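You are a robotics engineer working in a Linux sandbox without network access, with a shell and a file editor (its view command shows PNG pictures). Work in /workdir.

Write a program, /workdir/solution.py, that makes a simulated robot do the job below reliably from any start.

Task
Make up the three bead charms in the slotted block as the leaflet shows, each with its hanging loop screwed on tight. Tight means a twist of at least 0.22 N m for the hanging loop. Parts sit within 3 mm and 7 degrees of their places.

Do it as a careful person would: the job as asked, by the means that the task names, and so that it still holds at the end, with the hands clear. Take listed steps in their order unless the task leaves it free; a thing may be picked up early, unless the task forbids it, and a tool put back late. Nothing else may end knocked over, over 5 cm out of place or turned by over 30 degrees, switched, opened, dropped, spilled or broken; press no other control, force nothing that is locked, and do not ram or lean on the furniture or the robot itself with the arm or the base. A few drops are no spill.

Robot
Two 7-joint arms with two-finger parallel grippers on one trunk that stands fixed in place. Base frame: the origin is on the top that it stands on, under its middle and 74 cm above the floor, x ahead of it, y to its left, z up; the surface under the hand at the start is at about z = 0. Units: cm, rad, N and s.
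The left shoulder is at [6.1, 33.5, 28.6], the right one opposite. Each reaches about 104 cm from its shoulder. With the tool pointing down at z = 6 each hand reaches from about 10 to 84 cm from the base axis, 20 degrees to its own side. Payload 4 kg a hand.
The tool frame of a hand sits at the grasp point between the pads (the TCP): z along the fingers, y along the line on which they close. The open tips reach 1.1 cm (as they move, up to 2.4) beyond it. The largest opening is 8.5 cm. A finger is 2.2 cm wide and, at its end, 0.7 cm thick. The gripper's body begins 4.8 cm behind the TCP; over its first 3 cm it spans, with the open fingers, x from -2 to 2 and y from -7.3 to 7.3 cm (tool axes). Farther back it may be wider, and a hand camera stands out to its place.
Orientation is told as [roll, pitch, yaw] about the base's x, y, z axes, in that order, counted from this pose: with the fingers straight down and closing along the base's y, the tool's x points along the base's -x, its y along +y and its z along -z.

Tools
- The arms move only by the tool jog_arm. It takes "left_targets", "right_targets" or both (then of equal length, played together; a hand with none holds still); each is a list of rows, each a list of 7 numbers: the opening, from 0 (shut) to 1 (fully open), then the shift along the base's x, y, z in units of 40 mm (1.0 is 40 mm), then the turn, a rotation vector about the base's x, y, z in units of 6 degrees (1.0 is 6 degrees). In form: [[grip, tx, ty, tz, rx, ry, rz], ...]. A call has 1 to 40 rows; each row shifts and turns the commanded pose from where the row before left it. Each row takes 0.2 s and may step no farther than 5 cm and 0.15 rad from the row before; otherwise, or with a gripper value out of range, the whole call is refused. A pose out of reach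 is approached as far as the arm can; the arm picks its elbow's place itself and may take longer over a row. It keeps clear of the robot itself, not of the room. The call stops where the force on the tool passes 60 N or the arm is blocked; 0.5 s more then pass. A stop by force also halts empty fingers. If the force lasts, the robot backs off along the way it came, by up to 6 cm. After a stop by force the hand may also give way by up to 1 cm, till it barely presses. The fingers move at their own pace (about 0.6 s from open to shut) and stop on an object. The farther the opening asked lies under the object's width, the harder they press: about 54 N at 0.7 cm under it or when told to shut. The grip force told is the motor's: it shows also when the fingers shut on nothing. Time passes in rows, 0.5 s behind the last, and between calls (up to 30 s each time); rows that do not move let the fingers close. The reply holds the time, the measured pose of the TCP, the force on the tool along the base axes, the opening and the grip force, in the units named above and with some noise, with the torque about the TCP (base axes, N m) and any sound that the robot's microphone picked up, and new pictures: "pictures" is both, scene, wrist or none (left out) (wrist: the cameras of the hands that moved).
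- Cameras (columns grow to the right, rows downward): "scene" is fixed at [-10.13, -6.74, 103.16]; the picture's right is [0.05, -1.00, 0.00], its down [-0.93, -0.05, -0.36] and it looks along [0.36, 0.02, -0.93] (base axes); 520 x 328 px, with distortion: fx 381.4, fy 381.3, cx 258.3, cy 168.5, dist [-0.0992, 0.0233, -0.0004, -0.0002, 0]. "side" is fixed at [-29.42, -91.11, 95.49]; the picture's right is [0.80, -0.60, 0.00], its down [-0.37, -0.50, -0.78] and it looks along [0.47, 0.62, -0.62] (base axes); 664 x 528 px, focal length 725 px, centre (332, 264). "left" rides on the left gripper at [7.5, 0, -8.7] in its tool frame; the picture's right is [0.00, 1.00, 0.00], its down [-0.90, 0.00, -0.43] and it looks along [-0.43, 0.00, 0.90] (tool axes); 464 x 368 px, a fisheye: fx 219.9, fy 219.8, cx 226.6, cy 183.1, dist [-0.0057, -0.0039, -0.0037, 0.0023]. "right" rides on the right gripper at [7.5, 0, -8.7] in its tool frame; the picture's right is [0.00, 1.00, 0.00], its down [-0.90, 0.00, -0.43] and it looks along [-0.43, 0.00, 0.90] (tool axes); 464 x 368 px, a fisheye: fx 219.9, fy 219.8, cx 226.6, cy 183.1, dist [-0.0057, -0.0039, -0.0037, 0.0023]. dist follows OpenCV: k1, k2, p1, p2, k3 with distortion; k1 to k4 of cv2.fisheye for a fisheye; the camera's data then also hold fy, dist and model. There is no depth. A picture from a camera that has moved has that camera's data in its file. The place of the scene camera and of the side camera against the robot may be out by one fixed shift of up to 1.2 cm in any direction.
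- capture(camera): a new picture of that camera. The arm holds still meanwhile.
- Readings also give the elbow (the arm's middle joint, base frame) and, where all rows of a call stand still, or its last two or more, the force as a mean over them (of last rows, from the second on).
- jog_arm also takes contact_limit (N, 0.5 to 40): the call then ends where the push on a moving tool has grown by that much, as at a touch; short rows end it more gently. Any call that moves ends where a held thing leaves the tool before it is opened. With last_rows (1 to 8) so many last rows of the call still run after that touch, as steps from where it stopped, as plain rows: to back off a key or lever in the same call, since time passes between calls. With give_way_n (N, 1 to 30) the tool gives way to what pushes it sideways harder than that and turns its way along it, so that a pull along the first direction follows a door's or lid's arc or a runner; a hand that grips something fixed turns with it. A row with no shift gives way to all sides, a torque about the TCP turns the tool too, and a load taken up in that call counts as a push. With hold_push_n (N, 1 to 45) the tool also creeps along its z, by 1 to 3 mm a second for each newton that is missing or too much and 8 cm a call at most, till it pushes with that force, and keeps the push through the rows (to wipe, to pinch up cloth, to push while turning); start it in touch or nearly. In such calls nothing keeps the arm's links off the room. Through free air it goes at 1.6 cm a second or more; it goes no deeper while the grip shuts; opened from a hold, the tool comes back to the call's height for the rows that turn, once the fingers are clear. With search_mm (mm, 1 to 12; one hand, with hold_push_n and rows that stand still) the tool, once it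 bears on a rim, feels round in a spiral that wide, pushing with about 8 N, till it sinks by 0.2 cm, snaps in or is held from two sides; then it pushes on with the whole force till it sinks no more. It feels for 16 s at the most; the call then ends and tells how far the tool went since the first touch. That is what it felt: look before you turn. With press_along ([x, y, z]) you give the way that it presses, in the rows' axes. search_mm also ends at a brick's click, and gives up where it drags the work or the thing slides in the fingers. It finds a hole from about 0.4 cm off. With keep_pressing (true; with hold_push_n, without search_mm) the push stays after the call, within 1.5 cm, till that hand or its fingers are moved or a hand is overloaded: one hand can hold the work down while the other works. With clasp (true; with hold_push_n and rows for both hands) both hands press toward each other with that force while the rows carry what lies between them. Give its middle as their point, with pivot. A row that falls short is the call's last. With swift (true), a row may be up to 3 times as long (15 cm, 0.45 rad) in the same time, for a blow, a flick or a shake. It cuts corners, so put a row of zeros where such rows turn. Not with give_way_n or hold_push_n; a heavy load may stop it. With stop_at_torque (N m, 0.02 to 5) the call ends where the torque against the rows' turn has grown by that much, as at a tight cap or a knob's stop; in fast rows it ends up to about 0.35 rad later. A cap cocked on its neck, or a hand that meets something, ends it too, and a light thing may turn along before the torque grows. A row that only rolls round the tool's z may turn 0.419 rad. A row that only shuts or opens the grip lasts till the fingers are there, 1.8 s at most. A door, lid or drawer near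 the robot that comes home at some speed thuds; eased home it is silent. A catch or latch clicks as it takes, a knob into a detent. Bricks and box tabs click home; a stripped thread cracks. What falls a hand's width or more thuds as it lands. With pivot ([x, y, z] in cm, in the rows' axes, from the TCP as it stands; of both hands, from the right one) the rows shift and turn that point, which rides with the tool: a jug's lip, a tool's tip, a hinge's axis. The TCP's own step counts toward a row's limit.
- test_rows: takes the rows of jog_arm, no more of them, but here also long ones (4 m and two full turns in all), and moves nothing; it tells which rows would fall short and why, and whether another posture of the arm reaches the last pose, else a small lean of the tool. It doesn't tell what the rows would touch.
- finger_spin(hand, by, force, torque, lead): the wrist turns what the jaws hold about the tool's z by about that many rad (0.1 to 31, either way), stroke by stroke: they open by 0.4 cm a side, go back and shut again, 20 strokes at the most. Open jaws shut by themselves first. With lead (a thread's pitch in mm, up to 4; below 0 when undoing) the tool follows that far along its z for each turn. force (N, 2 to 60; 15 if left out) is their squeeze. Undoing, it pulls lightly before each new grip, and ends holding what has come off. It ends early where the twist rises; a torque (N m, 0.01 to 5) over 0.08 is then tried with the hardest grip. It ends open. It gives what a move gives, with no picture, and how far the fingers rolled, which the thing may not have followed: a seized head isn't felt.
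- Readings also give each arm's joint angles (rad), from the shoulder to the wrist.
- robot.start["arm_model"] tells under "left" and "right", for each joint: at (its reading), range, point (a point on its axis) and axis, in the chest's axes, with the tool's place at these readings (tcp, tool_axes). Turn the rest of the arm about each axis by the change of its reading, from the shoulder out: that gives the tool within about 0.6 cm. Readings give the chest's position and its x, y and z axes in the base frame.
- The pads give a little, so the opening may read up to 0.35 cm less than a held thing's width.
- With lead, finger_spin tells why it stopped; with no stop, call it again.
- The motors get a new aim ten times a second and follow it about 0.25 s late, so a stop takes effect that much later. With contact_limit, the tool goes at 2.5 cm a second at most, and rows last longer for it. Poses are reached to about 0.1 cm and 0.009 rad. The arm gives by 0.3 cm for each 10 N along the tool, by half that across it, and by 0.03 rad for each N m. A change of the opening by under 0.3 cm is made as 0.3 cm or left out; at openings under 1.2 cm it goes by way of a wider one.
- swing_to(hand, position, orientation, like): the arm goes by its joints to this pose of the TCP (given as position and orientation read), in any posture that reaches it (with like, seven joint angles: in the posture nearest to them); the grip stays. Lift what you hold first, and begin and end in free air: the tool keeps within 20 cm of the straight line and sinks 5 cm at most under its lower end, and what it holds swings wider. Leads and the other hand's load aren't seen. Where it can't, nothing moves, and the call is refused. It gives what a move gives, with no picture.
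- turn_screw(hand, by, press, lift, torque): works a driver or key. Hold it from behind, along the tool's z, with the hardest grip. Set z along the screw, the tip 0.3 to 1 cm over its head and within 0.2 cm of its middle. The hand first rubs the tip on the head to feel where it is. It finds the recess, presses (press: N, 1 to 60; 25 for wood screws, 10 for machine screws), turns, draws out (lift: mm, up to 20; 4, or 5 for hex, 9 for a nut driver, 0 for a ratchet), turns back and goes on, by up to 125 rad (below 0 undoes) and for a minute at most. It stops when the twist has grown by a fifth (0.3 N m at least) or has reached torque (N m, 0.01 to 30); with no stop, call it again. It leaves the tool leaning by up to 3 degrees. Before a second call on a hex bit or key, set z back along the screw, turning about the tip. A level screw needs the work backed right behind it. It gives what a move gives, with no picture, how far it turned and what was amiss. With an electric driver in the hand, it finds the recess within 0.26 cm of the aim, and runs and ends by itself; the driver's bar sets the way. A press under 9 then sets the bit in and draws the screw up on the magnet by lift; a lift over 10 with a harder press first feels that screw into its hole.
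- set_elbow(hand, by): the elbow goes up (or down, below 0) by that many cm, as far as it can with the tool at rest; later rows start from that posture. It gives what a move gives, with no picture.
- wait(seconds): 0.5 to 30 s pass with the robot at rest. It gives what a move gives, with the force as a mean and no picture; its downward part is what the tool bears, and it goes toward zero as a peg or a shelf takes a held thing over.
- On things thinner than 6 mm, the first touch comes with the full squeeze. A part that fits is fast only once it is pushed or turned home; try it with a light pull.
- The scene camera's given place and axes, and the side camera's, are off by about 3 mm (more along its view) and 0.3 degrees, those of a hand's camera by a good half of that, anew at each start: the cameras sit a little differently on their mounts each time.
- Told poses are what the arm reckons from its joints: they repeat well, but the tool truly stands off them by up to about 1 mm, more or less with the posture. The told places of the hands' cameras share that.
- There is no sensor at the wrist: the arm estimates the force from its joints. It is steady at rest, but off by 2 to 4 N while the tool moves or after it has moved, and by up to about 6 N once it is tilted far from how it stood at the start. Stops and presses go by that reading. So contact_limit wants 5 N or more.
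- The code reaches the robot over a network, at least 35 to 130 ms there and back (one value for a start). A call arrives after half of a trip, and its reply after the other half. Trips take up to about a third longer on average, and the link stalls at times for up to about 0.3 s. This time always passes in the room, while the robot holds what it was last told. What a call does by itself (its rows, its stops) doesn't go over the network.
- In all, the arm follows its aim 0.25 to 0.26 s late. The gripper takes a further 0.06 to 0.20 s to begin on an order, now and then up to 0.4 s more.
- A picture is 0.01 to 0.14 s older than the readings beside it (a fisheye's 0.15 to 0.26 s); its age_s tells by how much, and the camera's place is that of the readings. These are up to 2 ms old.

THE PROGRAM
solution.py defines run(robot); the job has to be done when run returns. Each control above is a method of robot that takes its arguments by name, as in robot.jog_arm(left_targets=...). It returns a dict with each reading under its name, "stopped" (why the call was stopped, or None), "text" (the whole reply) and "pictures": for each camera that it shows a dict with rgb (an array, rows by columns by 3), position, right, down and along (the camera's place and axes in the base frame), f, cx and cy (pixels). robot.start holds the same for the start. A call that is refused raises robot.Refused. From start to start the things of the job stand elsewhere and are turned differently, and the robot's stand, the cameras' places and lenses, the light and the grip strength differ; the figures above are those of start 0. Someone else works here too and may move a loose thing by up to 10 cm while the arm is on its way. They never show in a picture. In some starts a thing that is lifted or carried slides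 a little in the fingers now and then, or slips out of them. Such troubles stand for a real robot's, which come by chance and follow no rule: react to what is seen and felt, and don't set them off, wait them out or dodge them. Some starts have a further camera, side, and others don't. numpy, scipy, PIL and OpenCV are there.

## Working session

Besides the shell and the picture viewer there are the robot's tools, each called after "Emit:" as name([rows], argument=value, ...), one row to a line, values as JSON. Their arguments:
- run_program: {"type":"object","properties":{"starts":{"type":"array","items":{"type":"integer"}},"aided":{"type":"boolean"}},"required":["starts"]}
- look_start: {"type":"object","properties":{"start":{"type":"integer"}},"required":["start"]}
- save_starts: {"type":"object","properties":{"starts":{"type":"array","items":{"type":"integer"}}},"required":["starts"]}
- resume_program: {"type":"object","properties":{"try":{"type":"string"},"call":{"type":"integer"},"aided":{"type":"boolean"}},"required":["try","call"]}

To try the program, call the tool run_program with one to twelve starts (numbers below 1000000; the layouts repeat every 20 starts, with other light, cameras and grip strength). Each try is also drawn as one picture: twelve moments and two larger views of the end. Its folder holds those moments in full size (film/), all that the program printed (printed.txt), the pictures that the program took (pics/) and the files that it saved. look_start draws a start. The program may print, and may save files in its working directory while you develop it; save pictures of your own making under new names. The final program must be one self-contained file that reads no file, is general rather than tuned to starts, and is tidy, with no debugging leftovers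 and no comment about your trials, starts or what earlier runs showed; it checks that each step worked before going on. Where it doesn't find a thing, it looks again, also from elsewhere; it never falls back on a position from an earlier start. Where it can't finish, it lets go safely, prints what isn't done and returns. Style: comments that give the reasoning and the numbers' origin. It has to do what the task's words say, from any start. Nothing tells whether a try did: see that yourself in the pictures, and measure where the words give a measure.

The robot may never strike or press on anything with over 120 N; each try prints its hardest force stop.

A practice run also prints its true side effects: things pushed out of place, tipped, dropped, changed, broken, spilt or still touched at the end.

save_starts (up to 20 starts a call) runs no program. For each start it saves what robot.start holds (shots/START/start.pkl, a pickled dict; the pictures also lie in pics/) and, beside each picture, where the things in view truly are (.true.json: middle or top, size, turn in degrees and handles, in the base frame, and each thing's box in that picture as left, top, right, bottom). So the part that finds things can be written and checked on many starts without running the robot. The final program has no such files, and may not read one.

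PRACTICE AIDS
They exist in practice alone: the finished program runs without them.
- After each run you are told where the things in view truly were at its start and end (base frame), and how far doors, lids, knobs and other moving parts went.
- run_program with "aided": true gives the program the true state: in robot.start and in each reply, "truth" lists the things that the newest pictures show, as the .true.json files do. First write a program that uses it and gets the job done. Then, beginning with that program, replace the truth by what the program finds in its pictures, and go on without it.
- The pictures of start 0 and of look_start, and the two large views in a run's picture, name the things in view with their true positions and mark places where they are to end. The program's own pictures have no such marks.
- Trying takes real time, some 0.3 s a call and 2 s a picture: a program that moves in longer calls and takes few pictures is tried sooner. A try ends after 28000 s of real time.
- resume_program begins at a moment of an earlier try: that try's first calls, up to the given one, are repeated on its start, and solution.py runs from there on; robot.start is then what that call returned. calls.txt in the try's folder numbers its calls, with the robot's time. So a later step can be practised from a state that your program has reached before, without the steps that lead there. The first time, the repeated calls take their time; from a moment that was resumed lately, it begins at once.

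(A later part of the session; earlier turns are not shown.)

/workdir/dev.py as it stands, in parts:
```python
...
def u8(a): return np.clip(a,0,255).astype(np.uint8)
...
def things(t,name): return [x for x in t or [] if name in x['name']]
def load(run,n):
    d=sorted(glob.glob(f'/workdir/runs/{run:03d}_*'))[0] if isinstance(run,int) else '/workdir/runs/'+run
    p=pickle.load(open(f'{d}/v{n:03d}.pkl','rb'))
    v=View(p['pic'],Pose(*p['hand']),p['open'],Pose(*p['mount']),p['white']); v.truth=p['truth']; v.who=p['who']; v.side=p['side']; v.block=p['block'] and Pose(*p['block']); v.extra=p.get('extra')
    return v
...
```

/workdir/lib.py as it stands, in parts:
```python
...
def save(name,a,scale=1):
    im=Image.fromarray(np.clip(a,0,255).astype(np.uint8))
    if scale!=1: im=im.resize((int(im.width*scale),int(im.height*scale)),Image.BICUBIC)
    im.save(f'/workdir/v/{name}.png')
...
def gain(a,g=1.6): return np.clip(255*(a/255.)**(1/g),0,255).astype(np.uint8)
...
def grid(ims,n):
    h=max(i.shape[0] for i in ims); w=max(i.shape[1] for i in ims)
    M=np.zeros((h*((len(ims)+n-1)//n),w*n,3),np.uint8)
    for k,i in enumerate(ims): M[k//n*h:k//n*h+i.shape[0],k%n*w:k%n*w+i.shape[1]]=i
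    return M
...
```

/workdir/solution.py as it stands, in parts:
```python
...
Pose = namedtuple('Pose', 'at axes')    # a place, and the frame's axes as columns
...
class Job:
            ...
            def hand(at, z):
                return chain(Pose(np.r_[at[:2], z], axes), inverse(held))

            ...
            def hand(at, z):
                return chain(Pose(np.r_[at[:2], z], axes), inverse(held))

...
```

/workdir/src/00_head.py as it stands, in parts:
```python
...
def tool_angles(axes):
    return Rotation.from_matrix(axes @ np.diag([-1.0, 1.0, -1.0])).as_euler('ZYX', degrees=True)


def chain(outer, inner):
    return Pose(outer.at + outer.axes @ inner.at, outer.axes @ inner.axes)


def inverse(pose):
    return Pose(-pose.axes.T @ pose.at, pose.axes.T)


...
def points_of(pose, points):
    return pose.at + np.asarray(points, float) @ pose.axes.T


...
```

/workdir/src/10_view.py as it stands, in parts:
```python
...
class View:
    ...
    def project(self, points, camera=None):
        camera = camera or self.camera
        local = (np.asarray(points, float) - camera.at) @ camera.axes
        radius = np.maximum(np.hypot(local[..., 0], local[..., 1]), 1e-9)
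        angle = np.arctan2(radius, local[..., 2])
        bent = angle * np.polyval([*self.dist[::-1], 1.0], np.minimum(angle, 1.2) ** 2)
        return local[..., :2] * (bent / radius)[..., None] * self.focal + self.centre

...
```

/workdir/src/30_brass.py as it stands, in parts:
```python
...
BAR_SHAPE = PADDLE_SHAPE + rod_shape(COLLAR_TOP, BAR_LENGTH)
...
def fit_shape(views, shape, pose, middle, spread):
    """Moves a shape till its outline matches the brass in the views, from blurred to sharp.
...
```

```bash
cd /workdir; cat src/60_bench.py src/65_fetch.py
```

```text
# ---------------------------------------------------------------- getting about and looking

class Bench:
    """The two arms at the table: what stands in their way, how they get about, and the block."""

    def __init__(self, robot):
        self.robot = robot
        self.left, self.right = Arm(robot, 'left'), Arm(robot, 'right')
        self.block = None
        self.charms = [[], [], []]      # the names of the parts in each slot, from the bar up

    def other(self, arm):
        return self.right if arm is self.left else self.left

    def seat(self, arm, slot):
        """The pose of a bar that stands in a slot."""
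        return chain(arm.block, level(0, SLOT_Y[slot], SLOT_FLOOR))

    def stack_top(self, slot):
        return SLOT_FLOOR + COLLAR_TOP + sum(PARTS[name].height for name in self.charms[slot][1:5])

    def obstacles(self, arm, beside):
        """Balls (x, y, z, radius) round the robot's mast and bases, the resting hand and the charms."""
        balls = [(1.6 - 0.23 * z, 0, z, 6.5 if z < 15 else 4) for z in range(2, 60, 4)]
        balls += [(6, y, z, 5.5) for y in (-33, 33) for z in range(2, 30, 4)]
        balls += [(*self.other(arm).home.at[:2], z, 9) for z in range(28, 60, 6)]
        for slot, charm in enumerate(self.charms):
            if charm and slot != beside:
                (x, y, _), top = self.seat(arm, slot).at, self.stack_top(slot)
                tip, thick = (ROD_TIP + 1.6, 0.8) if 'loop' in charm else (ROD_TIP, ROD_RADIUS)
                balls += [(x, y, z, BIG.width / 2 if z < top - 1 else thick) for z in np.arange(tip, 2, -0.7)]
        return np.array(balls)

    def clearance(self, arm, pose, opening, beside=None):
        """The hand's least distance from all that is known to be there, but the charm in slot `beside`."""
        boxes, balls = hand_boxes(opening), self.obstacles(arm, beside)
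        local = points_of(inverse(pose), balls[:, :3])[:, None]
        outside = np.maximum(np.maximum(boxes[:, 0] - local, local - boxes[:, 1]), 0)
        corners = np.array([points_of(pose, box(*limits.T)) for limits in boxes])
        gaps = [(np.linalg.norm(outside, axis=-1) - balls[:, 3:]).min(),
                corners[1, :, 2].min() - 0.5, corners[2:, :, 2].min() - 2.2]      # the trays' floors and rails
        if self.block:
            # The leaflet leans back by 30 degrees from a foot 11 cm or more behind the block; the wall is 37 behind.
            x, y, z = (corners.reshape(-1, 3) - self.block.at).T
            gaps += [np.max([0.87 * (10 + 0.57 * z - x), y - 6, -46 - y, z - 30], axis=0).min(), 36 - x.max()]
        return min(gaps)

    def effort(self, arm, pose, opening, beside=None):
        """How awkward a pose is, on the scale of degrees of tilt; infinite if it will not do."""
        twist = abs(arm.posture(pose)[6])
        gap = self.clearance(arm, pose, opening, beside) if twist < 150 and arm.reaches(pose) else 0
        return 0.08 * twist + 15 * max(0.0, 1.8 - gap) if gap > 0.3 else np.inf

    def travel(self, arm, pose):
        """Goes to a pose in free air: straight if it is near, or else over everything."""
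        self.park(self.other(arm))
        top = max(arm.pose.at[2], pose.at[2], 7.0)
        start, end = at_height(arm.pose, top), at_height(pose, top)
        if (not arm.held and apart(start.at, end.at) < 15 and degrees_apart(start, end) < 60
                and all(self.effort(arm, between(start, end, share), arm.asked) < 25 for share in np.linspace(0, 1, 9))):
            arm.go(start, end, pose)
        else:
            self.cross(arm, pose)

    def cross(self, arm, pose):
        # A swing may sink on its way, so what hangs lowest starts 3.5 cm over a finished charm.
        height = 23.5 if arm.held and np.linalg.norm(arm.held.at) > 4 else 20.0
        arm.go(at_height(arm.pose, height))
        arm.swing(at_height(pose, height))
        arm.go(pose)

    def park(self, arm):
        if arm.off(arm.home) > 2:
            self.cross(arm, arm.home)

    def view_from(self, arm, point, offset):
        """Looks at a point with the camera at `offset` from it, in the easiest pose that shows it
        well. The charms are masked out of the view. Returns None if there is no such pose."""
        eye, sight = point + offset, -offset / np.linalg.norm(offset)
        options = []
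        for yaw in range(0, 360, 15):
            for pitch in range(-50, 51, 10):
                axes = tool_axes(yaw, pitch)
                pose = Pose(eye - axes @ arm.mount.at, axes)
                right, down, along = sight @ axes @ arm.mount.axes
                above, aside = np.degrees(np.arctan2(-down, along)), np.degrees(np.arcsin(right))
                # The point must be clear of the fingers and of the picture's edge.
                if 0 <= above <= 31 and abs(aside) < 25 and tip_height(pose, arm.asked) > LOOSE_TOP + 1.5 * bool(arm.held):
                    options.append((abs(pitch) + 0.5 * abs(aside) + 2 * self.effort(arm, pose, arm.asked), pose))
        pose = easiest(options)
        if pose is None:
            return None
        self.travel(arm, pose)
        view = arm.look()
        for slot, charm in enumerate(self.charms):
            if charm:
                view.hide([drum(1.6, z, z + 3.7) for z in (1.8, 5.5, 9.2)], self.seat(arm, slot))
        return view

    def view_down(self, arm, point, height):
        """Looks straight down at a point, from higher up if the arm cannot get that near."""
        views = (self.view_from(arm, point * (1, 1, 0), Z * (height + extra)) for extra in (0, 2, 5, 9, 14))
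        return next(filter(None, views), None)

    def view_aslant(self, arm, point, away):
        """A view that, with one from `away`, gives the depth: as near and as much across as can be."""
        bearing = heading(point - away) if apart(point, away) > 3 else arm.easy_yaw(point) - 180
        views = (self.view_from(arm, point, turn(Z, bearing + side) @ (0.6 * height, 0, height))
                 for height in (14, 18, 24) for side in (0, 60, -60, 120, -120, 180))
        return next(filter(None, views), None)

    def make_ready(self):
        """Both hands draw back from the leaflet and the wall, and apart, before they turn."""
        for arm in (self.right, self.left):
            arm.go(Pose(np.array([35.0, arm.pose.at[1], 27.0]), arm.pose.axes))
        for arm in sorted((self.left, self.right), key=lambda arm: -arm.sign * arm.pose.at[1]):
            arm.go(Pose(np.array([35.0, 36.0 * arm.sign, 27.0]), arm.pose.axes))
            arm.swing(arm.home)
            arm.jaws(3.5)

    def find_block(self):
        for x, y, z in ((31, 2, 20), (29, -10, 18), (29, 14, 18), (31, 2, 16), (29, -22, 24), (29, 28, 24)):
            self.travel(self.left, Pose(np.array([x, y, z], float), tool_axes(180)))
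            for guess in spot_block(self.left.look())[:2]:
                if self.calibrate(self.left, guess) and any(self.calibrate(self.right, self.left.block) for _ in range(2)):
                    self.block = self.left.block
                    return
        raise Trouble('the slotted block was not found')

    def calibrate(self, arm, block):
        """Measures the block from three sides, which also tells how the camera sits on the hand."""
        sightings = []
        for turned, pitch, z in ((0, -12, 15), (-120, 0, 8), (0, 0, 8), (120, 0, 8)):
            axes = tool_axes(arm.easy_yaw(block.at) + turned, pitch)
            pose = Pose(points_of(block, (-2, 0, z)) - 3.5 * axes[:, 0], axes)
            pose = next(filter(arm.reaches, (shifted(pose, extra * Z) for extra in range(15))), None)
            if pose is None:
                return False
            (arm.go if sightings else partial(self.travel, arm))(pose)
            view = arm.look()
            pixels = measure_marks(view, block, 0.8 if sightings else 1.3)
            if not sightings:
                if len(pixels) < 4:
                    return False
                block = adjust([(view, pixels)], block, arm.mount, True)[0]
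                arm.white = white_of(view, block)
            sightings.append((view, pixels))
        block, mount, misfit = adjust(sightings, block, arm.mount, False)
        if misfit > 1.2 or sum(len(pixels) for _, pixels in sightings) < 12:
            return False
        arm.block, arm.mount = block, mount
        return True


def easiest(options):
    """The choice with the least effort among (effort, choice) pairs, or None if none will do."""
    effort, choice = min(options, key=lambda option: option[0], default=(np.inf, None))
    return choice if effort < np.inf else None


# ---------------------------------------------------------------- finding and fetching loose parts

Found = namedtuple('Found', 'arm view pose')


def pinch(point, drop, yaw, pitch, width, to_turn=False):
    """The hand's pose that has a point between its pads, and no finger corner more than `drop` under
    it. A hand that is tilted, or is to be, holds it near the pads' lower corner."""
    axes, sine = tool_axes(yaw, pitch), abs(np.sin(np.radians(pitch)))
    aside = 0.5 if pitch < 0 else -0.5 if pitch > 0 or to_turn else 0.0
    depth = min(0.8, (drop - (1.1 - abs(aside)) * sine) / np.sqrt(1 - sine ** 2))
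    return Pose(point - axes @ (aside, 0, finger_reach(width) - depth), axes)


def tilt_of(name, axes):
    """How far a part is from standing upright. A bead may stand on either end."""
    tilt = angle_between(axes[:, 2], Z)
    return tilt if name == 'loop' else min(tilt, 180 - tilt)


class Fetcher(Bench):
    """Finds loose parts wherever they lie, and gets them into the hand the right way up."""
    PITCHES = sorted(range(-33, 34, 3), key=abs)    # for picking up; the camera allows no more
    RESTS = range(-33, 61, 3)                       # for putting down on bare table

    def __init__(self, robot):
        super().__init__(robot)
        self.rails = None       # the pose that the last bar was taken from
        self.hint = None        # where the wanted part was last put down or lost
        self.failed = []        # the hand's poses at grips that missed the wanted part

    def own_arm(self, name):
        return self.left if name in ('bar', 'loop') else self.right

    # ---- finding

    def is_loose_place(self, at):
        """Whether a part can lie at a place: not under the robot, on the leaflet or on a white label."""
        x, y, _ = at - self.block.at
        return (at[0] > 8 and not (x > 10.5 and -46 < y < 6) and x < 36
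                and all(apart(at, points_of(self.block, place)) > 1.2 for place, _, _ in MARKS[:3]))

    def stations(self, name):
        """Places to look down at: where the part was last, its tray, and then the whole table."""
        tray = self.block.at + {'bar': (1, 26, 0), 'loop': (-5, 26, 0)}.get(name, (-1, -25, 0))
        first = [tray] if self.hint is None else [self.hint, tray]
        table = [self.block.at + (x, y, 0) for x in (-11, 2, 20) for y in range(-56, 57, 16)]
        return first + sorted(filter(self.is_loose_place, table), key=lambda place: apart(place, first[0]))

    def misses_at(self, place):
        return [pose for pose in self.failed if apart(points_of(pose, (0, 0, 1.8)), place) < 2.0]

    def find(self, name):
        own = self.own_arm(name)
        for height in (24, 18):
            for station in self.stations(name):
                arm = own if name == 'bar' or own.sign * station[1] > -20 else self.other(own)
                wide = self.view_down(arm, station, height)
                if wide is None:
                    continue
                if name in ('bar', 'loop'):
                    guesses = spot_brass(wide, station, 14)[name == 'loop']
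                else:
                    guesses = [level(*seen.at) for seen in spot_beads(wide, station, 14) if seen.name == name]
                examine = {'bar': self.examine_bar, 'loop': self.examine_loop}.get(name, partial(self.examine_bead, name))
                for guess in sorted(guesses, key=lambda guess: apart(guess.at, station)):
                    if self.is_loose_place(guess.at) and len(self.misses_at(guess.at)) < 3:
                        found = examine(arm, wide, guess)
                        if found:
                            return found
        raise Trouble('it was not found')

    def examine_bar(self, arm, wide, guess):
        view = self.view_aslant(arm, points_of(guess, (0, 0, 3)), wide.camera.at)
        if view is None:
            return None
        bar, quality = fit_bar([wide, view], guess)
        # A stray bar has to wait till there is room for it on the rails.
        return Found(arm, view, bar) if quality > 0.7 and (self.rails or is_on_rails(bar)) else None

    def examine_loop(self, arm, wide, guess):
        above = self.view_down(arm, guess.at, 15)
        aslant = above and self.view_aslant(arm, guess.at, above.camera.at)
        if aslant is None:
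            return None
        loop, quality = fit_loop([above, aslant], on_sight_line(wide, guess, 1.0))
        return Found(arm, above, loop) if quality > 0.75 and -0.2 < loop.at[2] < 4 else None

    def examine_bead(self, name, arm, wide, guess):
        bead, view = PARTS[name], self.view_down(arm, guess.at, 15)
        seen = [seen for seen in spot_beads(view, guess.at, 2.5) if seen.name == name] if view else []
        if not seen:
            return None
        # From straight above it does not matter whether the bead is on the table or in its tray.
        middle = find_outline(view, level(*seen[0].at[:2], 0.3 + bead.height / 2), bead)
        hole, contrast = find_hole(view, level(*middle[:2], 0.3 + bead.height), bead, 0.5)
        # A bead that is tilted by less than 20 degrees falls back on its flat end.
        if contrast > 0.3 and apart(hole, middle) < 0.13 + 0.06 * bead.height:
            return Found(arm, view, level(*(hole + middle) / 2))
        return Found(arm, view, pointing(middle, self.hole_axis(arm, view, middle, bead))) if seen[0].strength > 1.3 else None

    def hole_axis(self, arm, above, middle, bead):
        """Looks at a toppled bead from one side after another for its hole. If none shows it,
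        any turn of the bead is as good as another."""
        views = (self.view_from(arm, middle, turn(Z, arm.easy_yaw(middle) + bearing) @ (13, 0, 11))
                 for bearing in (180, 90, 270, 135, 225, 45, 315, 0))
        axis, best = turn(Z, arm.easy_yaw(middle) + 180) @ X, 0.25
        for view in filter(None, itertools.chain([above], views)):
            direction, contrast = find_axis(view, middle, bead)
            if contrast > best:
                axis, best = direction, contrast
            if best > 0.4:
                break
        return axis

    def free_spot(self, arm):
        """A bare place in front of the block, where both arms can work."""
        front = np.array([max(15.0, self.block.at[0] - 13), np.clip(self.block.at[1], -3, 3), 0])
        view = self.view_down(arm, front, 19)
        if view is None:
            raise Trouble('there is no room to put it down')
        return min((front + (0, y, 0) for y in range(-6, 7, 2)),
                   key=lambda spot: unevenness(view, sheet(level(*spot), 3.5, 3.5, 6)) + 0.003 * abs(spot[1] - front[1]))

    # ---- gripping

    def grip_effort(self, found, hand, opening):
        """The effort of a grip, which grows with what lies where the open fingers come down, and
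        with grips like it that have missed."""
        effort = self.effort(found.arm, hand, opening)
        if effort < np.inf:
            (yaw, pitch, _), place = tool_angles(hand.axes), points_of(hand, (0, 0, 1.8))
            cells = np.vstack([sheet(chain(level(*place[:2], 1.5, yaw), level(0, side * (opening / 2 + 0.6), 0)), 1.4, 0.7, 8)
                               for side in (-1, 1)])
            effort += abs(pitch) + min(60, 300 * max(0.0, unevenness(found.view, cells) - 0.15))
            effort += sum(60 for miss in self.misses_at(place) if abs(wrap(tool_angles(miss.axes)[0] - yaw, 180)) < 25)
        return effort

    def grips(self, found, point, drop, width, opening, yaws, to_turn=False):
        """For each yaw the least tilted grip that will do, with its effort. A tilt takes the wrist
        away from the shoulder, or the hand away from a charm."""
        for yaw in yaws:
            for pitch in self.PITCHES:
                hand = pinch(point, drop, yaw, pitch, width, to_turn)
                effort = self.grip_effort(found, hand, opening)
                if effort < np.inf:
                    yield effort, hand
                    break

    def hover(self, arm, hand, opening):
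        """Opens the jaws, and brings them over a grip."""
        arm.jaws(opening)
        over = shifted(hand, Z * max(1.5, LOOSE_TOP - tip_height(hand, opening)))
        self.travel(arm, over)
        arm.settle(over)

    def lift(self, arm, hand, part, narrowest, widest):
        """Shuts the jaws at a grip and lifts the part, if it is as wide as it should be."""
        opening = arm.asked
        arm.settle(hand)
        if not narrowest < arm.jaws(0) < widest:
            self.failed.append(hand)
            arm.jaws(opening)
            raise Setback('the jaws did not get it')
        held = chain(inverse(arm.pose), part)
        arm.held = Pose(held.at - Y * held.at[1] * (np.linalg.norm(held.at) < 4), held.axes)     # the jaws centre it
        arm.rise(4)

    def fetch(self, name):
        """Gets a bead or loop into its own arm's hand, upright. One that lies on its side or
        awkwardly is put down in front of the block first."""
        found, part = self.find(name), PARTS[name]
        arm, upright = found.arm, tilt_of(name, found.pose.axes) < 1
        middle = np.r_[found.pose.at[:2], (part.height if upright else part.width) / 2]
        point = np.r_[middle[:2], max(middle[2], 0.7)]
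        opening, ready = max(part.width + 0.9, 0 if upright else 3.2), upright and arm is self.own_arm(name)
        hand, axes, widths = None, found.pose.axes, (part.width - 0.3, part.width + 0.3)
        if ready and name == 'loop':
            # A loop is held by the faces of its ring, which the jaws turn square to them.
            ring = heading(axes[:, 0])
            yaws = [ring + half + off for half in (0, 180) for off in range(-30, 31, 10)]
            hand = easiest((effort + 0.7 * abs(wrap(tool_angles(hand.axes)[0] - ring, 180)), hand) for effort, hand in
                           self.grips(found, middle + RING_MIDDLE * Z, 0.5, RING_THICKNESS, opening, yaws))
            ready = hand is not None
            if ready:
                axes, widths = turn(Z, tool_angles(hand.axes)[0]), (0.25, 0.6)
        if hand is None:
            hand = easiest((effort + min(tilt_of(name, tool_axes(0, pitch) @ hand.axes.T @ axes) for pitch in self.RESTS), hand)
                           for effort, hand in self.grips(found, point, point[2] - 0.15, part.width, opening,
                                                          range(0, 360, 10), not upright))
            widths = widths if upright else (part.height - 0.35, part.width + 0.3)
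        if hand is None:
            self.failed += [pinch(point, 0.5, 0, 0, 0)] * 3
            raise Setback('it lies out of reach')
        self.hover(arm, hand, opening)
        # The finger tips feel for the floor beside the part.
        arm.feel(shifted(hand, -(tip_height(hand, opening) + 0.3) * Z), step=0.3)
        floor = tip_height(arm.pose, opening) * Z
        self.lift(arm, shifted(hand, floor), Pose(middle + floor, axes), *widths)
        if not ready:
            raise Setback('it has to be put down upright and within reach')

    def put_down(self, arm, name):
        """Puts the held bead or loop on bare table, as near to upright as the hand can turn it."""
        spot, held = self.free_spot(arm), arm.held
        opening, options = arm.opening + 1.0, []
        for pitch in self.RESTS:
            tilt = tilt_of(name, tool_axes(0, pitch) @ held.axes)
            for yaw in range(0, 360, 15):
                hand = Pose(spot + 0.7 * Z - tool_axes(yaw, pitch) @ held.at, tool_axes(yaw, pitch))
                options.append((3 * tilt + self.effort(arm, hand, opening), hand))
        hand = easiest(options)
        if hand is None:
            raise Trouble('there is no room to put it down')
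        self.travel(arm, shifted(hand, 4 * Z))
        self.let_go(arm, shifted(hand, -0.6 * Z), opening)
        self.hint = spot

    def let_go(self, arm, lowest, opening):
        """Lowers what is held till it rests, and leaves it there."""
        arm.feel(lowest, limit=6, step=0.2)
        arm.jaws(opening)
        arm.rise(4)

    # ---- bars

    def fetch_bar(self, grasp):
        """Takes a bar off the rails, with the hand at `grasp` in the bar's frame. A stray bar leaves
        no room for a slanting hand, so it is laid on the rails first."""
        found = self.find('bar')
        arm, bar = found.arm, pointing(np.r_[found.pose.at[:2], RAIL_Z], found.pose.axes[:, 2] * (1, 1, 0))
        hand = chain(bar, grasp)
        if not (is_on_rails(found.pose) and arm.reaches(hand) and self.clearance(arm, hand, 1.6) > 0
                and len(self.misses_at(points_of(bar, (0, 0, 5)))) < 2):
            self.fetch_stray_bar(found)
            raise Setback('it has to be laid on the rails')
        arm.jaws(1.6)
        self.travel(arm, shifted(hand, 4 * Z))
        bar, quality = fit_shape([arm.look()], BAR_SHAPE, bar, (0, 0, 4), (0, 0.5, 0.5, 5, 0, 0))
        if quality < 0.7:
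            raise Setback('it is no longer there')
        hand = chain(bar, grasp)
        arm.settle(shifted(hand, 1.8 * Z))
        if not arm.feel(hand):
            self.failed.append(hand)
            raise Setback('something is in the way of the fingers')
        self.rails = bar
        self.lift(arm, hand, bar, 0.22, 0.55)

    def fetch_stray_bar(self, found):
        """Takes a bar by the edges of its paddle, in a way that also lets the hand get to the rails."""
        arm, bar = found.arm, found.pose
        paddle, hands = points_of(bar, (0, 0, 1.2)), []
        if self.rails:
            hands = [pinch(paddle, 0.55, heading(bar.axes[:, 2]) + half, pitch, 2.2)
                     for half in (0, 180) for pitch in self.PITCHES]
        hand = easiest((self.grip_effort(found, hand, 3.2) + self.effort(arm, chain(self.rails, chain(inverse(bar), hand)), 3.2), hand)
                       for hand in hands)
        if hand is None:
            self.failed += [pinch(bar.at, 0.5, 0, 0, 0)] * 3
            raise Setback('it lies out of reach')
        self.hover(arm, hand, 3.2)
        if not arm.feel(hand, step=0.2):
            hand = shifted(hand, (arm.pose.at[2] - hand.at[2] + 0.08) * Z)
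        self.lift(arm, hand, bar, 1.7, 2.5)

    def lay_bar(self, arm):
        hand = chain(self.rails, inverse(arm.held))
        self.travel(arm, shifted(hand, 5 * Z))
        self.let_go(arm, hand, arm.opening + 1.0)
        self.hint = points_of(self.rails, (0, 0, 3))


def is_on_rails(bar):
    return all(abs(z - RAIL_Z) < 0.45 for z in points_of(bar, [(0, 0, 1), (0, 0, 8)])[:, 2])
```

```bash
cd /workdir; cat src/70_job.py src/90_dev.py; cat dev.py lib.py mkres.py t20.py
```

```text
# ---------------------------------------------------------------- the job

# Where to try for a hole that the rod's tip has missed: two rings round the first aim.
PATTERN = [np.zeros(3)] + [turn(Z, bearing + 90 * ring) @ X * 0.22 * ring for ring in (1, 2) for bearing in range(0, 360, 60)]


class Job(Fetcher):
    TRIES = 12      # for one part; setting a toppled one upright takes up to three

    # ---- bars

    def bar_grasp(self, slot):
        """The hand's pose in a bar's frame. The hand is 45 degrees off the rod, so that it leans as
        much one way over the lying bar as the other way over the standing one. For a slot near the
        shoulder it is also swung round the rod, which takes the wrist away from the shoulder."""
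        for swing in range(0, 41, 2):
            # The lower finger must clear the tray's floor, so a swung hand holds the rod nearer its tips.
            room = RAIL_Z - TRAY_FLOOR - 0.3 - 1.5 * np.sin(np.radians(swing))
            depth = finger_reach(0) + 1.1 - room / np.cos(np.radians(swing)) / np.sqrt(0.5)
            axes = tool_axes(swing, -45)
            grasp = Pose(5.0 * Z - depth * axes[:, 2], axes)
            if self.left.reaches(chain(self.seat(self.left, slot), grasp)):
                return grasp
        raise Trouble('its slot is out of reach')

    def stand_bar(self, slot, name):
        arm, seat, depth = self.left, self.seat(self.left, slot), BLOCK_TOP - SLOT_FLOOR
        self.fetch_bar(self.bar_grasp(slot))
        hand = chain(seat, inverse(arm.held))
        with self.falling_into(arm, seat):
            self.travel(arm, shifted(hand, (depth + 2) * Z))
            self.check_hold(arm, name)
            arm.settle(shifted(hand, (depth + 0.4) * Z))
            arm.feel(shifted(hand, 0.05 * Z), step=0.12)
            if arm.pose.at[2] > hand.at[2] + 0.6:
                arm.send([[0] * 6] * 5, hold_push_n=8, search_mm=3, press_along=[0, 0, -1])
            if arm.pose.at[2] > hand.at[2] + 0.6:
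                raise Setback('it did not go into the slot')
        arm.jaws(2.0)
        arm.go(shifted(arm.pose, -4 * arm.pose.axes[:, 2]))
        bar, quality = fit_shape([arm.look()], BAR_SHAPE[1:], seat, (0, 0, 0), (0, 0, 0, 3, 0, 0))
        if quality < 0.5 or angle_between(bar.axes[:, 2], Z) > 5:
            raise Setback('it does not stand in the slot')
        self.charms[slot].append(name)

    @contextlib.contextmanager
    def falling_into(self, arm, seat):
        """A part that slips out right over its place may well land in it: the step's own check will tell."""
        try:
            yield
        except Slipped:
            if apart(points_of(arm.pose, (0, 0, 1.8)), seat.at) > 2.5:
                raise

    def check_hold(self, arm, name):
        """Looks whether the part still sits in the fingers as it was taken."""
        view, pose = arm.look(), chain(arm.pose, arm.held)
        if name in ('bar', 'loop'):
            shape, middle, foot = (BAR_SHAPE, 5.0, 0.0) if name == 'bar' else (LOOP_SHAPE, RING_MIDDLE, -LOOP.height / 2)
            fitted, quality = fit_shape([view], shape, pose, (0, 0, middle), (0.2, 0.2, 0.5, 0, 4, 0))
            seen, expected = (points_of(each, (0, 0, foot)) for each in (fitted, pose))
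            good = quality > 0.6
        else:
            top = chain(pose, level(0, 0, PARTS[name].height / 2))
            (seen, contrast), expected = find_hole(view, top, PARTS[name], 0.7), top.at
            good = contrast > 0.25
        if not good or np.linalg.norm(seen - expected) > 0.38:
            raise Setback('it has slid in the fingers')

    # ---- beads and loops

    def over_rod(self, arm, slot, name, low, yaws):
        """The hand's pose that has the held part's underside at the rod's tip, turned so that the
        hand can take it down to height `low` past the other charms."""
        seat, options = self.seat(arm, slot), []
        for yaw in yaws:
            hand = chain(level(*seat.at[:2], ROD_TIP + PARTS[name].height / 2, yaw), inverse(arm.held))
            options.append((max(self.effort(arm, shifted(hand, z * Z), arm.opening + 1, slot) for z in (low - ROD_TIP, 0, 2)), hand))
        hand = easiest(options)
        if hand is None:
            raise Setback('as it is held, the hand cannot get it to the rod')
        return hand

    def thread_bead(self, slot, name):
        arm, bead, seat = self.right, PARTS[name], self.seat(self.right, slot)
        self.fetch(name)
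        over = self.over_rod(arm, slot, name, self.stack_top(slot), range(0, 360, 10))
        # The lowest beads slide the last bit by themselves: the gripper's body, 4.8 cm behind the TCP, is over the rod.
        down = at_height(shifted(over, (self.stack_top(slot) + 0.1 - ROD_TIP) * Z), ROD_TIP - 4.6)
        with self.falling_into(arm, seat):
            self.travel(arm, shifted(over, 2 * Z))
            self.check_hold(arm, name)
            for offset in PATTERN:
                arm.settle(shifted(over, offset + Z * min(0.9, arm.pose.at[2] + 0.4 - over.at[2])))
                if arm.feel(shifted(over, offset - 1.2 * Z), limit=6, step=0.14):
                    break
            else:
                raise Setback('the rod did not go into its hole')
            arm.feel(down, step=0.4)
        # It is on the rod if the jaws find it again after letting it go.
        arm.jaws(bead.width + 0.9)
        arm.settle(Pose(np.r_[down.at[:2], arm.pose.at[2]], down.axes))
        arm.feel(down, step=0.4)
        there = abs(arm.pose.at[2] - down.at[2]) < 0.4 and bead.width - 0.6 < arm.jaws(0) < bead.width + 0.3
        arm.jaws(bead.width + 0.9)
        arm.go(shifted(over, 2 * Z))
        if not there:
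            raise Setback('it is not on the rod')
        self.charms[slot].append(name)

    def fit_loop(self, slot, name):
        arm, seat = self.left, self.seat(self.left, slot)
        self.fetch(name)
        ring = heading(seat.axes[:, 1])         # in the paddle's plane, as the leaflet shows; the thread has whole turns
        over = self.over_rod(arm, slot, name, ROD_TIP - 0.5, (ring, ring + 180))
        with self.falling_into(arm, seat):
            self.travel(arm, shifted(over, 1.5 * Z))
            self.check_hold(arm, name)
            for offset in PATTERN:
                arm.settle(shifted(over, offset + Z * min(0.9, arm.pose.at[2] - over.at[2])))
                arm.feel(shifted(over, offset - 1.2 * Z), limit=6, step=0.1)
                # The loop has taken if a light pull brings the charm along; the slot is three times as deep.
                rest, before = arm.pose, arm.look()
                arm.rise(0.6)
                if has_risen(before, arm.look(), np.r_[seat.at[:2], self.stack_top(slot) - BIG.height / 2]):
                    break
            else:
                raise Setback('it did not take on the rod')
            arm.feel(Pose(np.r_[over.at[:2], rest.at[2]], rest.axes), limit=6, step=0.15)
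        arm.jaws(2.6)
        self.screw_loop(slot, ring)
        self.charms[slot].append(name)

    def screw_loop(self, slot, ring):
        """Turns the loop home by its ring, half a turn to a grip. The hand only rolls: faster rolls,
        or shifts while it holds on, would swing the elbow and lean the bar."""
        arm = self.left
        place = np.r_[self.seat(arm, slot).at[:2], ROD_TIP + 3.6]       # the finger tips are 0.2 cm over the barrel
        easy = arm.easy_yaw(place)
        yaw, turned = easy + 10 + wrap(ring - easy - 10, 180), 0.0
        arm.rise(3)
        arm.go(Pose(place + 3 * Z, tool_axes(easy + wrap(tool_angles(arm.pose.axes)[0] - easy) / 2)),
               Pose(place + 3 * Z, tool_axes(yaw)))
        arm.settle(Pose(place, tool_axes(yaw)))
        while turned < THREAD_TURN + 200:
            shut, slack = arm.jaws(0), arm.twist
            if shut < 0.25:
                raise Setback('it is not on the rod')
            if shut > 0.7:
                raise Trouble('its ring cannot be gripped')
            while yaw > easy - 77:
                # The last 30 degrees go in steps of 3, so that the twist stays far from stripping the thread.
                rolled = arm.roll(-max(3, min(yaw - easy + 80, THREAD_TURN - 30 - turned)), 10, stop_at_torque=0.6)
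                yaw, turned = yaw + rolled, turned - rolled
                # The twist is good to 0.1 N m. At about 0.6 N m the ring begins to prise the jaws apart.
                twist, prised = arm.twist - slack, arm.opening > shut + 0.08
                if twist > TIGHT + (0.05 if prised else 0.3):
                    arm.jaws(2.6)
                    arm.rise(3)
                    return
                if prised:
                    raise Trouble('its ring slips in the jaws')
            arm.jaws(2.6)
            yaw += arm.roll(180, 12, sink=THREAD_LEAD / 2)
        raise Trouble('it does not come tight')

    # ---- the whole

    def add_part(self, slot, name):
        """Does one step of one charm, beginning again after each setback."""
        step = {'bar': self.stand_bar, 'loop': self.fit_loop}.get(name, self.thread_bead)
        self.hint, self.failed = None, []
        for tries_left in reversed(range(self.TRIES)):
            try:
                return step(slot, name)
            except (Setback, self.robot.Refused) as setback:
                if not tries_left:
                    raise Trouble(setback) from setback
            finally:
                self.clear_hands(name)

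    def clear_hands(self, name):
        """Leaves both hands empty, open and over the loose parts, whatever they were in the middle of."""
        for arm in (self.left, self.right):
            for _ in range(3):
                try:
                    if arm.held:
                        self.lay_bar(arm) if name == 'bar' else self.put_down(arm, name)
                    if arm.asked == 0:
                        self.hint = points_of(arm.pose, (0, 0, 1.8))
                        arm.jaws(arm.opening + 2)
                    if tip_height(arm.pose, arm.opening) < LOOSE_TOP:
                        arm.rise(LOOSE_TOP)
                    break
                except (Setback, self.robot.Refused):
                    continue

    def run(self):
        """Returns what has been left undone."""
        undone = {}
        try:
            self.make_ready()
            self.find_block()
        except (Setback, Trouble, self.robot.Refused) as trouble:
            return [f'all three charms, as {trouble}']
        for done, step in enumerate(STEPS):
            for slot, name in enumerate(step):
                if len(self.charms[slot]) == done:
                    try:
                        self.add_part(slot, name)
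                    except Trouble as trouble:
                        undone[slot] = f'charm {slot + 1} from its part {done + 1} ({name}) on, as {trouble}'
        for arm in (self.left, self.right):
            with contextlib.suppress(Setback, self.robot.Refused):
                self.park(arm)
        return list(undone.values())


def run(robot):
    for what in Job(robot).run():
        print('Not done:', what)


import pickle, sys, time, traceback
np.set_printoptions(suppress=True, precision=2, linewidth=200)
LOG=open('log.txt','w'); NV=[0]; T0=time.time(); NOW=[0]
def _f(a):
    if isinstance(a,Pose): return f'<{a.at.round(2)} z{a.axes[:,2].round(3).tolist()} h{heading(a.axes[:,1])-90:.1f}>'
    if isinstance(a,(float,np.floating)): return f'{a:.2f}'
    return str(a)
def note(*a): print(f'[{NOW[0]:.0f}s v{NV[0]-1}]',*map(_f,a),file=LOG,flush=True)
_take=Arm.take
def take(self,reply):
    self.reply=reply; NOW[0]=reply.get('time_s',0); r=_take(self,reply)
    extra=[l for l in reply.get('text','').split('\n') if l and not l.startswith(('time_s','left_','right_','chest','truth','left joints','right joints'))]
    if extra and reply is not self.robot.start: note('   !',self.side[0],self.pose.at,tool_angles(self.pose.axes).round(),self.joints.round().astype(int),self.force,' | '.join(extra).replace("the force on the tool changed by as much as was asked; the commanded pose now lies on the row's line, as far along as the tool got",'CONTACT')[:260])
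    track(self,reply)
    return r
def track(arm,reply):
    t=reply.get('truth')
    if getattr(arm,'asked',1)!=0 or not t: arm.tracked=None; return
    if arm.opening<0.2 and not getattr(arm,'tracked',None): return
    def local(x): return points_of(inverse(arm.pose),np.array(x['centre'],float))
    old=getattr(arm,'tracked',None)
    c=[x for x in t if not old or x['name']==old[0]]
    if old and 'loop' in old[0]: c=[x for x in c if np.linalg.norm(local(x))<5]
    if not c: return
    x=min(c,key=lambda x:np.linalg.norm(local(x)-(old[1] if old else (0,0,1.8))))
    d=local(x)
    if not old:
        if np.linalg.norm(d-(0,0,1.8))<2.5: arm.tracked=(x['name'],d)
    elif np.linalg.norm(d-old[1])>0.2:
        note('   SLID',x['name'],d-old[1],'tilt',x['tilt'],'yaw',x['yaw'],'at',x['centre'],'open',arm.opening,'tcp',arm.pose.at,tool_angles(arm.pose.axes).round()); arm.tracked=(x['name'],d) if np.linalg.norm(d)<5 else None
Arm.take=take
def capture(self):
    self.reply=self.robot.capture(camera=self.side); return self.reply['pictures'][self.side]
Arm.capture=capture
_look=Arm.look
def look(self):
    v=_look(self); p=self.reply['pictures'][self.side]; v.truth=self.reply.get('truth'); v.n=NV[0]; NV[0]+=1
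    who=[f.name for f in traceback.extract_stack()[:-1] if f.name not in('run','<module>')][-3:]
    pickle.dump(dict(pic={k:p[k] for k in('rgb','f','fy','cx','cy','dist')},hand=tuple(v.hand),open=v.opening,mount=tuple(self.mount),white=self.white,truth=v.truth,side=self.side,who=who,block=self.block and tuple(self.block)),open(f'v{v.n:03d}.pkl','wb'))
    note('look',self.side[0],who[-2:],v.hand.at.round(1),tool_angles(v.hand.axes).round(),self.joints.round().astype(int))
    return v
Arm.look=look
KIND={'bar':'bar','dark':'dark','spacer':'spacer','loop':'loop'}
def nearest(view,name,at):
    t=[x for x in view.truth or [] if KIND.get(name,'confetti') in x['name']]
    return min(t,key=lambda x:np.linalg.norm(np.array(x['centre'])-at)) if t else None
def dev_truth(view,name,at):
    t=nearest(view,name,at)
    if t: note('   TRUE',name,'err',at-np.r_[t['centre'][:2],t['foot_top_z'][1]],t['tilt'])
def dev_held(job,arm,name,held,view,slot):
    h={'bar':5.5,'loop':1.4}.get(name) or BEADS[name].height/2
    p=chain(arm.pose,held); c=points_of(p,(0,0,h)); t=nearest(view,name,c)
    if t:
        d=np.array(t['centre'])-c; note('   HELD',name,'true-pred',d,'tool',d@arm.pose.axes,'tilt',t['tilt'],'yaw',t['yaw'],'open',arm.opening)
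    return held
def dev_screw(arm,seat,what):
    t=[(x['name'][:4],(np.array(x['centre'])-seat.at*(1,1,0)).round(1).tolist(),x['yaw'],x['tilt']) for x in arm.reply.get('truth') or [] if apart(x['centre'],seat.at)<2 and ('loop' in x['name'] or 'bar' in x['name'])]
    note(f'  {time.time()-T0:.0f}r',what,arm.pose.at-seat.at*(1,1,0),tool_angles(arm.pose.axes).round(1),'q3',round(arm.joints[2]),'q7',round(arm.joints[6]),'o',arm.opening,'Tz',arm.torque[2],arm.force,t)
_run=run
def run(robot):
    try: _run(robot)
    except Exception: traceback.print_exc(file=sys.stdout)
    print('sim',NOW[0],'real',round(time.time()-T0),'views',NV[0])
# offline access to the program's parts
import glob, pickle, sys, types, numpy as np, cv2
import lib
from lib import save, grid, gain, pk
S=types.ModuleType('S'); exec(compile(''.join(open(f).read() for f in sorted(glob.glob('/workdir/src/[0-8]*.py'))),'sol','exec'),S.__dict__)
globals().update({k:v for k,v in S.__dict__.items() if not k.startswith('__')})
NOM=Pose(np.array([7.5,0,-8.73]),np.array([[0,1,0],[-.9026,0,-.4305],[-.4305,0,.9026]]).T)
def old(p,mount=NOM,white=(1,1,1)):
    v=View(p,Pose(p['tcp'],p['R']),p.get('open',8.5),mount,white); v.truth=p.get('truth'); return v
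def u8(a): return np.clip(a,0,255).astype(np.uint8)
def g3(a): return np.repeat(u8(a)[...,None],3,2)
def things(t,name): return [x for x in t or [] if name in x['name']]
def load(run,n):
    d=sorted(glob.glob(f'/workdir/runs/{run:03d}_*'))[0] if isinstance(run,int) else '/workdir/runs/'+run
    p=pickle.load(open(f'{d}/v{n:03d}.pkl','rb'))
    v=View(p['pic'],Pose(*p['hand']),p['open'],Pose(*p['mount']),p['white']); v.truth=p['truth']; v.who=p['who']; v.side=p['side']; v.block=p['block'] and Pose(*p['block']); v.extra=p.get('extra')
    return v
def crop(v,at,r=40,s=4,g=1.5):
    u=np.round(v.project(np.array(at,float))).astype(int); a=np.pad(u8(v.rgb),((r,r),(r,r),(0,0)))
    u=np.clip(u,0,[463,367])
    return cv2.resize(gain(a[u[1]:u[1]+2*r,u[0]:u[0]+2*r],g),None,fx=s,fy=s,interpolation=cv2.INTER_CUBIC)
import numpy as np, cv2, pickle, json
from PIL import Image
def axes(p):
    R=np.array([p['right'],p['down'],p['along']],float)
    u,_,vt=np.linalg.svd(R); return u@vt
def project(p,X):
    X=np.asarray(X,float); c=(X-np.asarray(p['position']))@axes(p).T
    f=p['f']; fy=p.get('fy',f); m=p.get('model'); d=p.get('dist')
    if m=='fisheye':
        r=np.hypot(c[...,0],c[...,1]); th=np.arctan2(r,c[...,2]); t2=th*th
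        td=th*(1+t2*(d[0]+t2*(d[1]+t2*(d[2]+t2*d[3])))); s=td/np.maximum(r,1e-9)
        x,y=c[...,0]*s,c[...,1]*s
    else:
        x,y=c[...,0]/c[...,2],c[...,1]/c[...,2]
        if d is not None:
            r2=x*x+y*y; k=1+r2*(d[0]+r2*(d[1]+r2*d[4]))
            x,y=x*k+2*d[2]*x*y+d[3]*(r2+2*x*x), y*k+d[2]*(r2+2*y*y)+2*d[3]*x*y
    return np.stack([x*f+p['cx'],y*fy+p['cy']],-1)
def ray(p,uv):
    uv=np.asarray(uv,float); f=p['f']; fy=p.get('fy',f); m=p.get('model'); d=p.get('dist')
    x=(uv[...,0]-p['cx'])/f; y=(uv[...,1]-p['cy'])/fy
    if m=='fisheye':
        td=np.hypot(x,y); th=td.copy()
        for _ in range(8):
            t2=th*th; th=td/(1+t2*(d[0]+t2*(d[1]+t2*(d[2]+t2*d[3]))))
        s=np.sin(th)/np.maximum(td,1e-9); v=np.stack([x*s,y*s,np.cos(th)],-1)
    else:
        x0,y0=x.copy(),y.copy()
        if d is not None:
            for _ in range(10):
                r2=x*x+y*y; k=1+r2*(d[0]+r2*(d[1]+r2*d[4]))
                x,y=(x0-2*d[2]*x*y-d[3]*(r2+2*x*x))/k,(y0-d[2]*(r2+2*y*y)-2*d[3]*x*y)/k
        v=np.stack([x,y,np.ones_like(x)],-1); v/=np.linalg.norm(v,axis=-1,keepdims=True)
    return v@axes(p)
def on_plane(p,uv,z):
    v=ray(p,uv); o=np.asarray(p['position']); return o+v*((z-o[2])/v[...,2])[...,None]
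def tri(obs):
    A=np.zeros((3,3)); b=np.zeros(3)
    for p,uv in obs:
        v=ray(p,uv); M=np.eye(3)-np.outer(v,v); A+=M; b+=M@np.asarray(p['position'])
    return np.linalg.solve(A,b)
def ortho(p,x0,x1,y0,y1,z,ppc=20):
    xs=np.arange(x1,x0,-1/ppc); ys=np.arange(y1,y0,-1/ppc)
    X=np.stack([*np.meshgrid(xs,ys,indexing='ij'),np.full((len(xs),len(ys)),z)],-1)
    uv=project(p,X).astype(np.float32)
    return cv2.remap(p['rgb'],uv[...,0],uv[...,1],cv2.INTER_CUBIC)
def start(s): return pickle.load(open(f'/workdir/shots/{s}/start.pkl','rb'))
def save(name,a,scale=1):
    im=Image.fromarray(np.clip(a,0,255).astype(np.uint8))
    if scale!=1: im=im.resize((int(im.width*scale),int(im.height*scale)),Image.BICUBIC)
    im.save(f'/workdir/v/{name}.png')
def loadpic(path):
    p=json.load(open(path.replace('.png','.json'))); p['rgb']=np.array(Image.open(path).convert('RGB')); return p
def gain(a,g=1.6): return np.clip(255*(a/255.)**(1/g),0,255).astype(np.uint8)
def pk(run,name):
    import glob
    d=sorted(glob.glob(f'/workdir/runs/{run:03d}_*'))[0] if isinstance(run,int) else run
    return pickle.load(open(f'{d}/{name}.pkl','rb'))
def plane_view(p,o,u,v,w,h,ppc):
    o,u,v=map(np.array,(o,u,v))
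    a=(np.arange(int(w*ppc))+.5)/ppc-w/2; b=(np.arange(int(h*ppc))+.5)/ppc-h/2
    X=o+a[None,:,None]*u+b[:,None,None]*v
    uv=project(p,X).astype(np.float32)
    return cv2.remap(p['rgb'],uv[...,0],uv[...,1],cv2.INTER_CUBIC)
def grid(ims,n):
    h=max(i.shape[0] for i in ims); w=max(i.shape[1] for i in ims)
    M=np.zeros((h*((len(ims)+n-1)//n),w*n,3),np.uint8)
    for k,i in enumerate(ims): M[k//n*h:k//n*h+i.shape[0],k%n*w:k%n*w+i.shape[1]]=i
    return M
def ticks(a,x1,y1,ppc):
    a=a.copy()
    for k in range(int(np.ceil(x1-a.shape[0]/ppc)),int(x1)+1):
        r=int(round((x1-k)*ppc)); cv2.line(a,(0,r),(8,r),(255,255,0),1); cv2.putText(a,str(k),(10,r+4),0,.35,(255,255,0),1)
    for k in range(int(np.ceil(y1-a.shape[1]/ppc)),int(y1)+1):
        c=int(round((y1-k)*ppc)); cv2.line(a,(c,0),(c,8),(255,255,0),1); cv2.putText(a,str(k),(c-6,20),0,.35,(255,255,0),1)
    return a
# usage: mkres.py RUN_DIR  (reads experiment body from stdin) -> solution.py with the calibrated state of that run
import sys,glob,pickle,numpy as np,os
d=sorted(glob.glob(f'/workdir/runs/{sys.argv[1]}*'))[0]
st={}
for f in sorted(glob.glob(d+'/v*.pkl')):
    p=pickle.load(open(f,'rb'))
    if p['block']: st[p['side']]=dict(mount=[np.array(a).tolist() for a in p['mount']],white=np.array(p['white']).tolist(),block=[np.array(a).tolist() for a in p['block']])
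src=''.join(open(f).read() for f in sorted(glob.glob('/workdir/src/[0-9]*.py')))
src+=f'''
STATE={st!r}
def restore(robot):
    robot.start['pictures']={{s:dict(position=[0,0,0],right=[1,0,0],down=[0,1,0],along=[0,0,1]) for s in('left','right')}}
    job=Job(robot)
    for arm in (job.left,job.right):
        s=STATE[arm.side]; arm.mount=Pose(*map(np.array,s['mount'])); arm.block=Pose(*map(np.array,s['block'])); arm.white=np.array(s['white'])
    return job
'''+sys.stdin.read()+'''
def _run(robot):
    try: experiment(restore(robot))
    except Trouble as t: print('Trouble',t)
'''
open('/workdir/solution.py','w').write(src); compile(src,'s','exec')
from dev import *
np.set_printoptions(suppress=True,precision=2)
import time
for run in [f'024_start{s}' for s in (0,1,2,3,5,6)]+['013_start3','013_start4','013_start5','013_start8']:
    try: v=load(run,0)
    except Exception as e: print(run,e); continue
    t=time.time(); print(run,[(p.at[:2].round(1).tolist(),round(heading(p.axes[:,0]))) for p in spot_block(v)],round(time.time()-t,1))
print('bar hold / stand')
for s in (0,2,3,5,6):
    run=f'024_start{s}'
    for f in sorted(glob.glob(f'runs/{run}/v*.pkl')):
        n=int(f[-7:-4]); v=load(run,n)
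        if v.who[-1]=='stand_bar':
            t=min(things(v.truth,'bar'),key=lambda t:np.linalg.norm(t['centre']-v.hand.at))
            pose=Pose(np.array(t['centre'])-5.5*Z,v.block.axes)
            if t['centre'][2]>7:
                out=[]
                for d,a in (((0,0,0),0),((0,0,.6),0),((0.5,0,0),0),((.42,0,-.42),0),((0,0,0),8)):
                    p0=nudged(pose,np.array([0,0,5.]),np.r_[d,0,a,0]); p,q=fit_shape([v],BAR_SHAPE,p0,(0,0,5),(.2,.2,.5,0,4,0)); out+=[np.linalg.norm(p.at-p0.at),q]
                print(run,n,'held',np.array(out))
            else:
                out=[]
                for dy in (0,1.5,3.2):
                    p,q=fit_shape([v],BAR_SHAPE[1:],shifted(pose,Y*dy),(0,0,0),(0,0,0,3,0,0)); out+=[angle_between(p.axes[:,2],Z),q]
                print(run,n,'stands',np.array(out))
```

```bash
cd /workdir; nproc; cat > t21.py <<'E'
from dev import *
np.set_printoptions(suppress=True,precision=2)
ims=[]
def overlay(v,shape,pose,col,im,s):
    for piece in shape:
        u=v.project(points_of(pose,piece))
        cv2.polylines(im,[np.round((cv2.convexHull(u.astype(np.float32))+.5)*s-.5).astype(np.int32)],True,col,1)
for s in (0,5):
    run=f'024_start{s}'
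    for f in sorted(glob.glob(f'runs/{run}/v*.pkl')):
        n=int(f[-7:-4]); v=load(run,n)
        if v.who[-1]=='stand_bar':
            t=min(things(v.truth,'bar'),key=lambda t:np.linalg.norm(t['centre']-v.hand.at))
            pose=Pose(np.array(t['centre'])-5.5*Z,v.block.axes)
            if t['centre'][2]>7 and len(ims)<4:
                p,q=fit_shape([v],BAR_SHAPE,pose,(0,0,5),(.2,.2,.5,0,4,0))
                im=cv2.resize(gain(u8(v.rgb),1.4),None,fx=2,fy=2,interpolation=cv2.INTER_CUBIC)
                im[cv2.resize(v.clear,None,fx=2,fy=2)<.5]//=2
                overlay(v,BAR_SHAPE,pose,(0,255,0),im,2); overlay(v,BAR_SHAPE,p,(255,0,0),im,2)
                ims.append(im[100:736,200:730]); print(run,n,t['centre'],t['yaw'],t['tilt'],p.at-pose.at,q,tool_angles(v.hand.axes),chain(inverse(v.hand),pose).at)
save('a',grid(ims,2))
E
python3 t21.py
```

```text
2
024_start0 12 [27.7, 7.5, 9.2] -90.0 0 [ 0.71  0.04 -0.36] 0.90267295 [  2.52 -45.49  -0.11] [3.59 0.04 5.19]
024_start0 17 [27.6, 1.0, 9.2] -90.0 0 [ 0.75 -0.01 -0.36] 0.9082707 [ -0.17 -44.81  -0.4 ] [ 3.65 -0.01  5.14]
024_start0 22 [27.7, -5.6, 9.3] -90.0 0 [ 0.88  0.16 -0.46] 0.902344 [ -0.4  -44.4    0.57] [ 3.51 -0.09  5.24]
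024_start5 12 [27.7, 7.5, 9.2] -90.0 0 [ 0.61 -0.03 -0.28] 0.8820027 [  2.06 -44.98  -0.34] [ 3.55 -0.    5.18]
```

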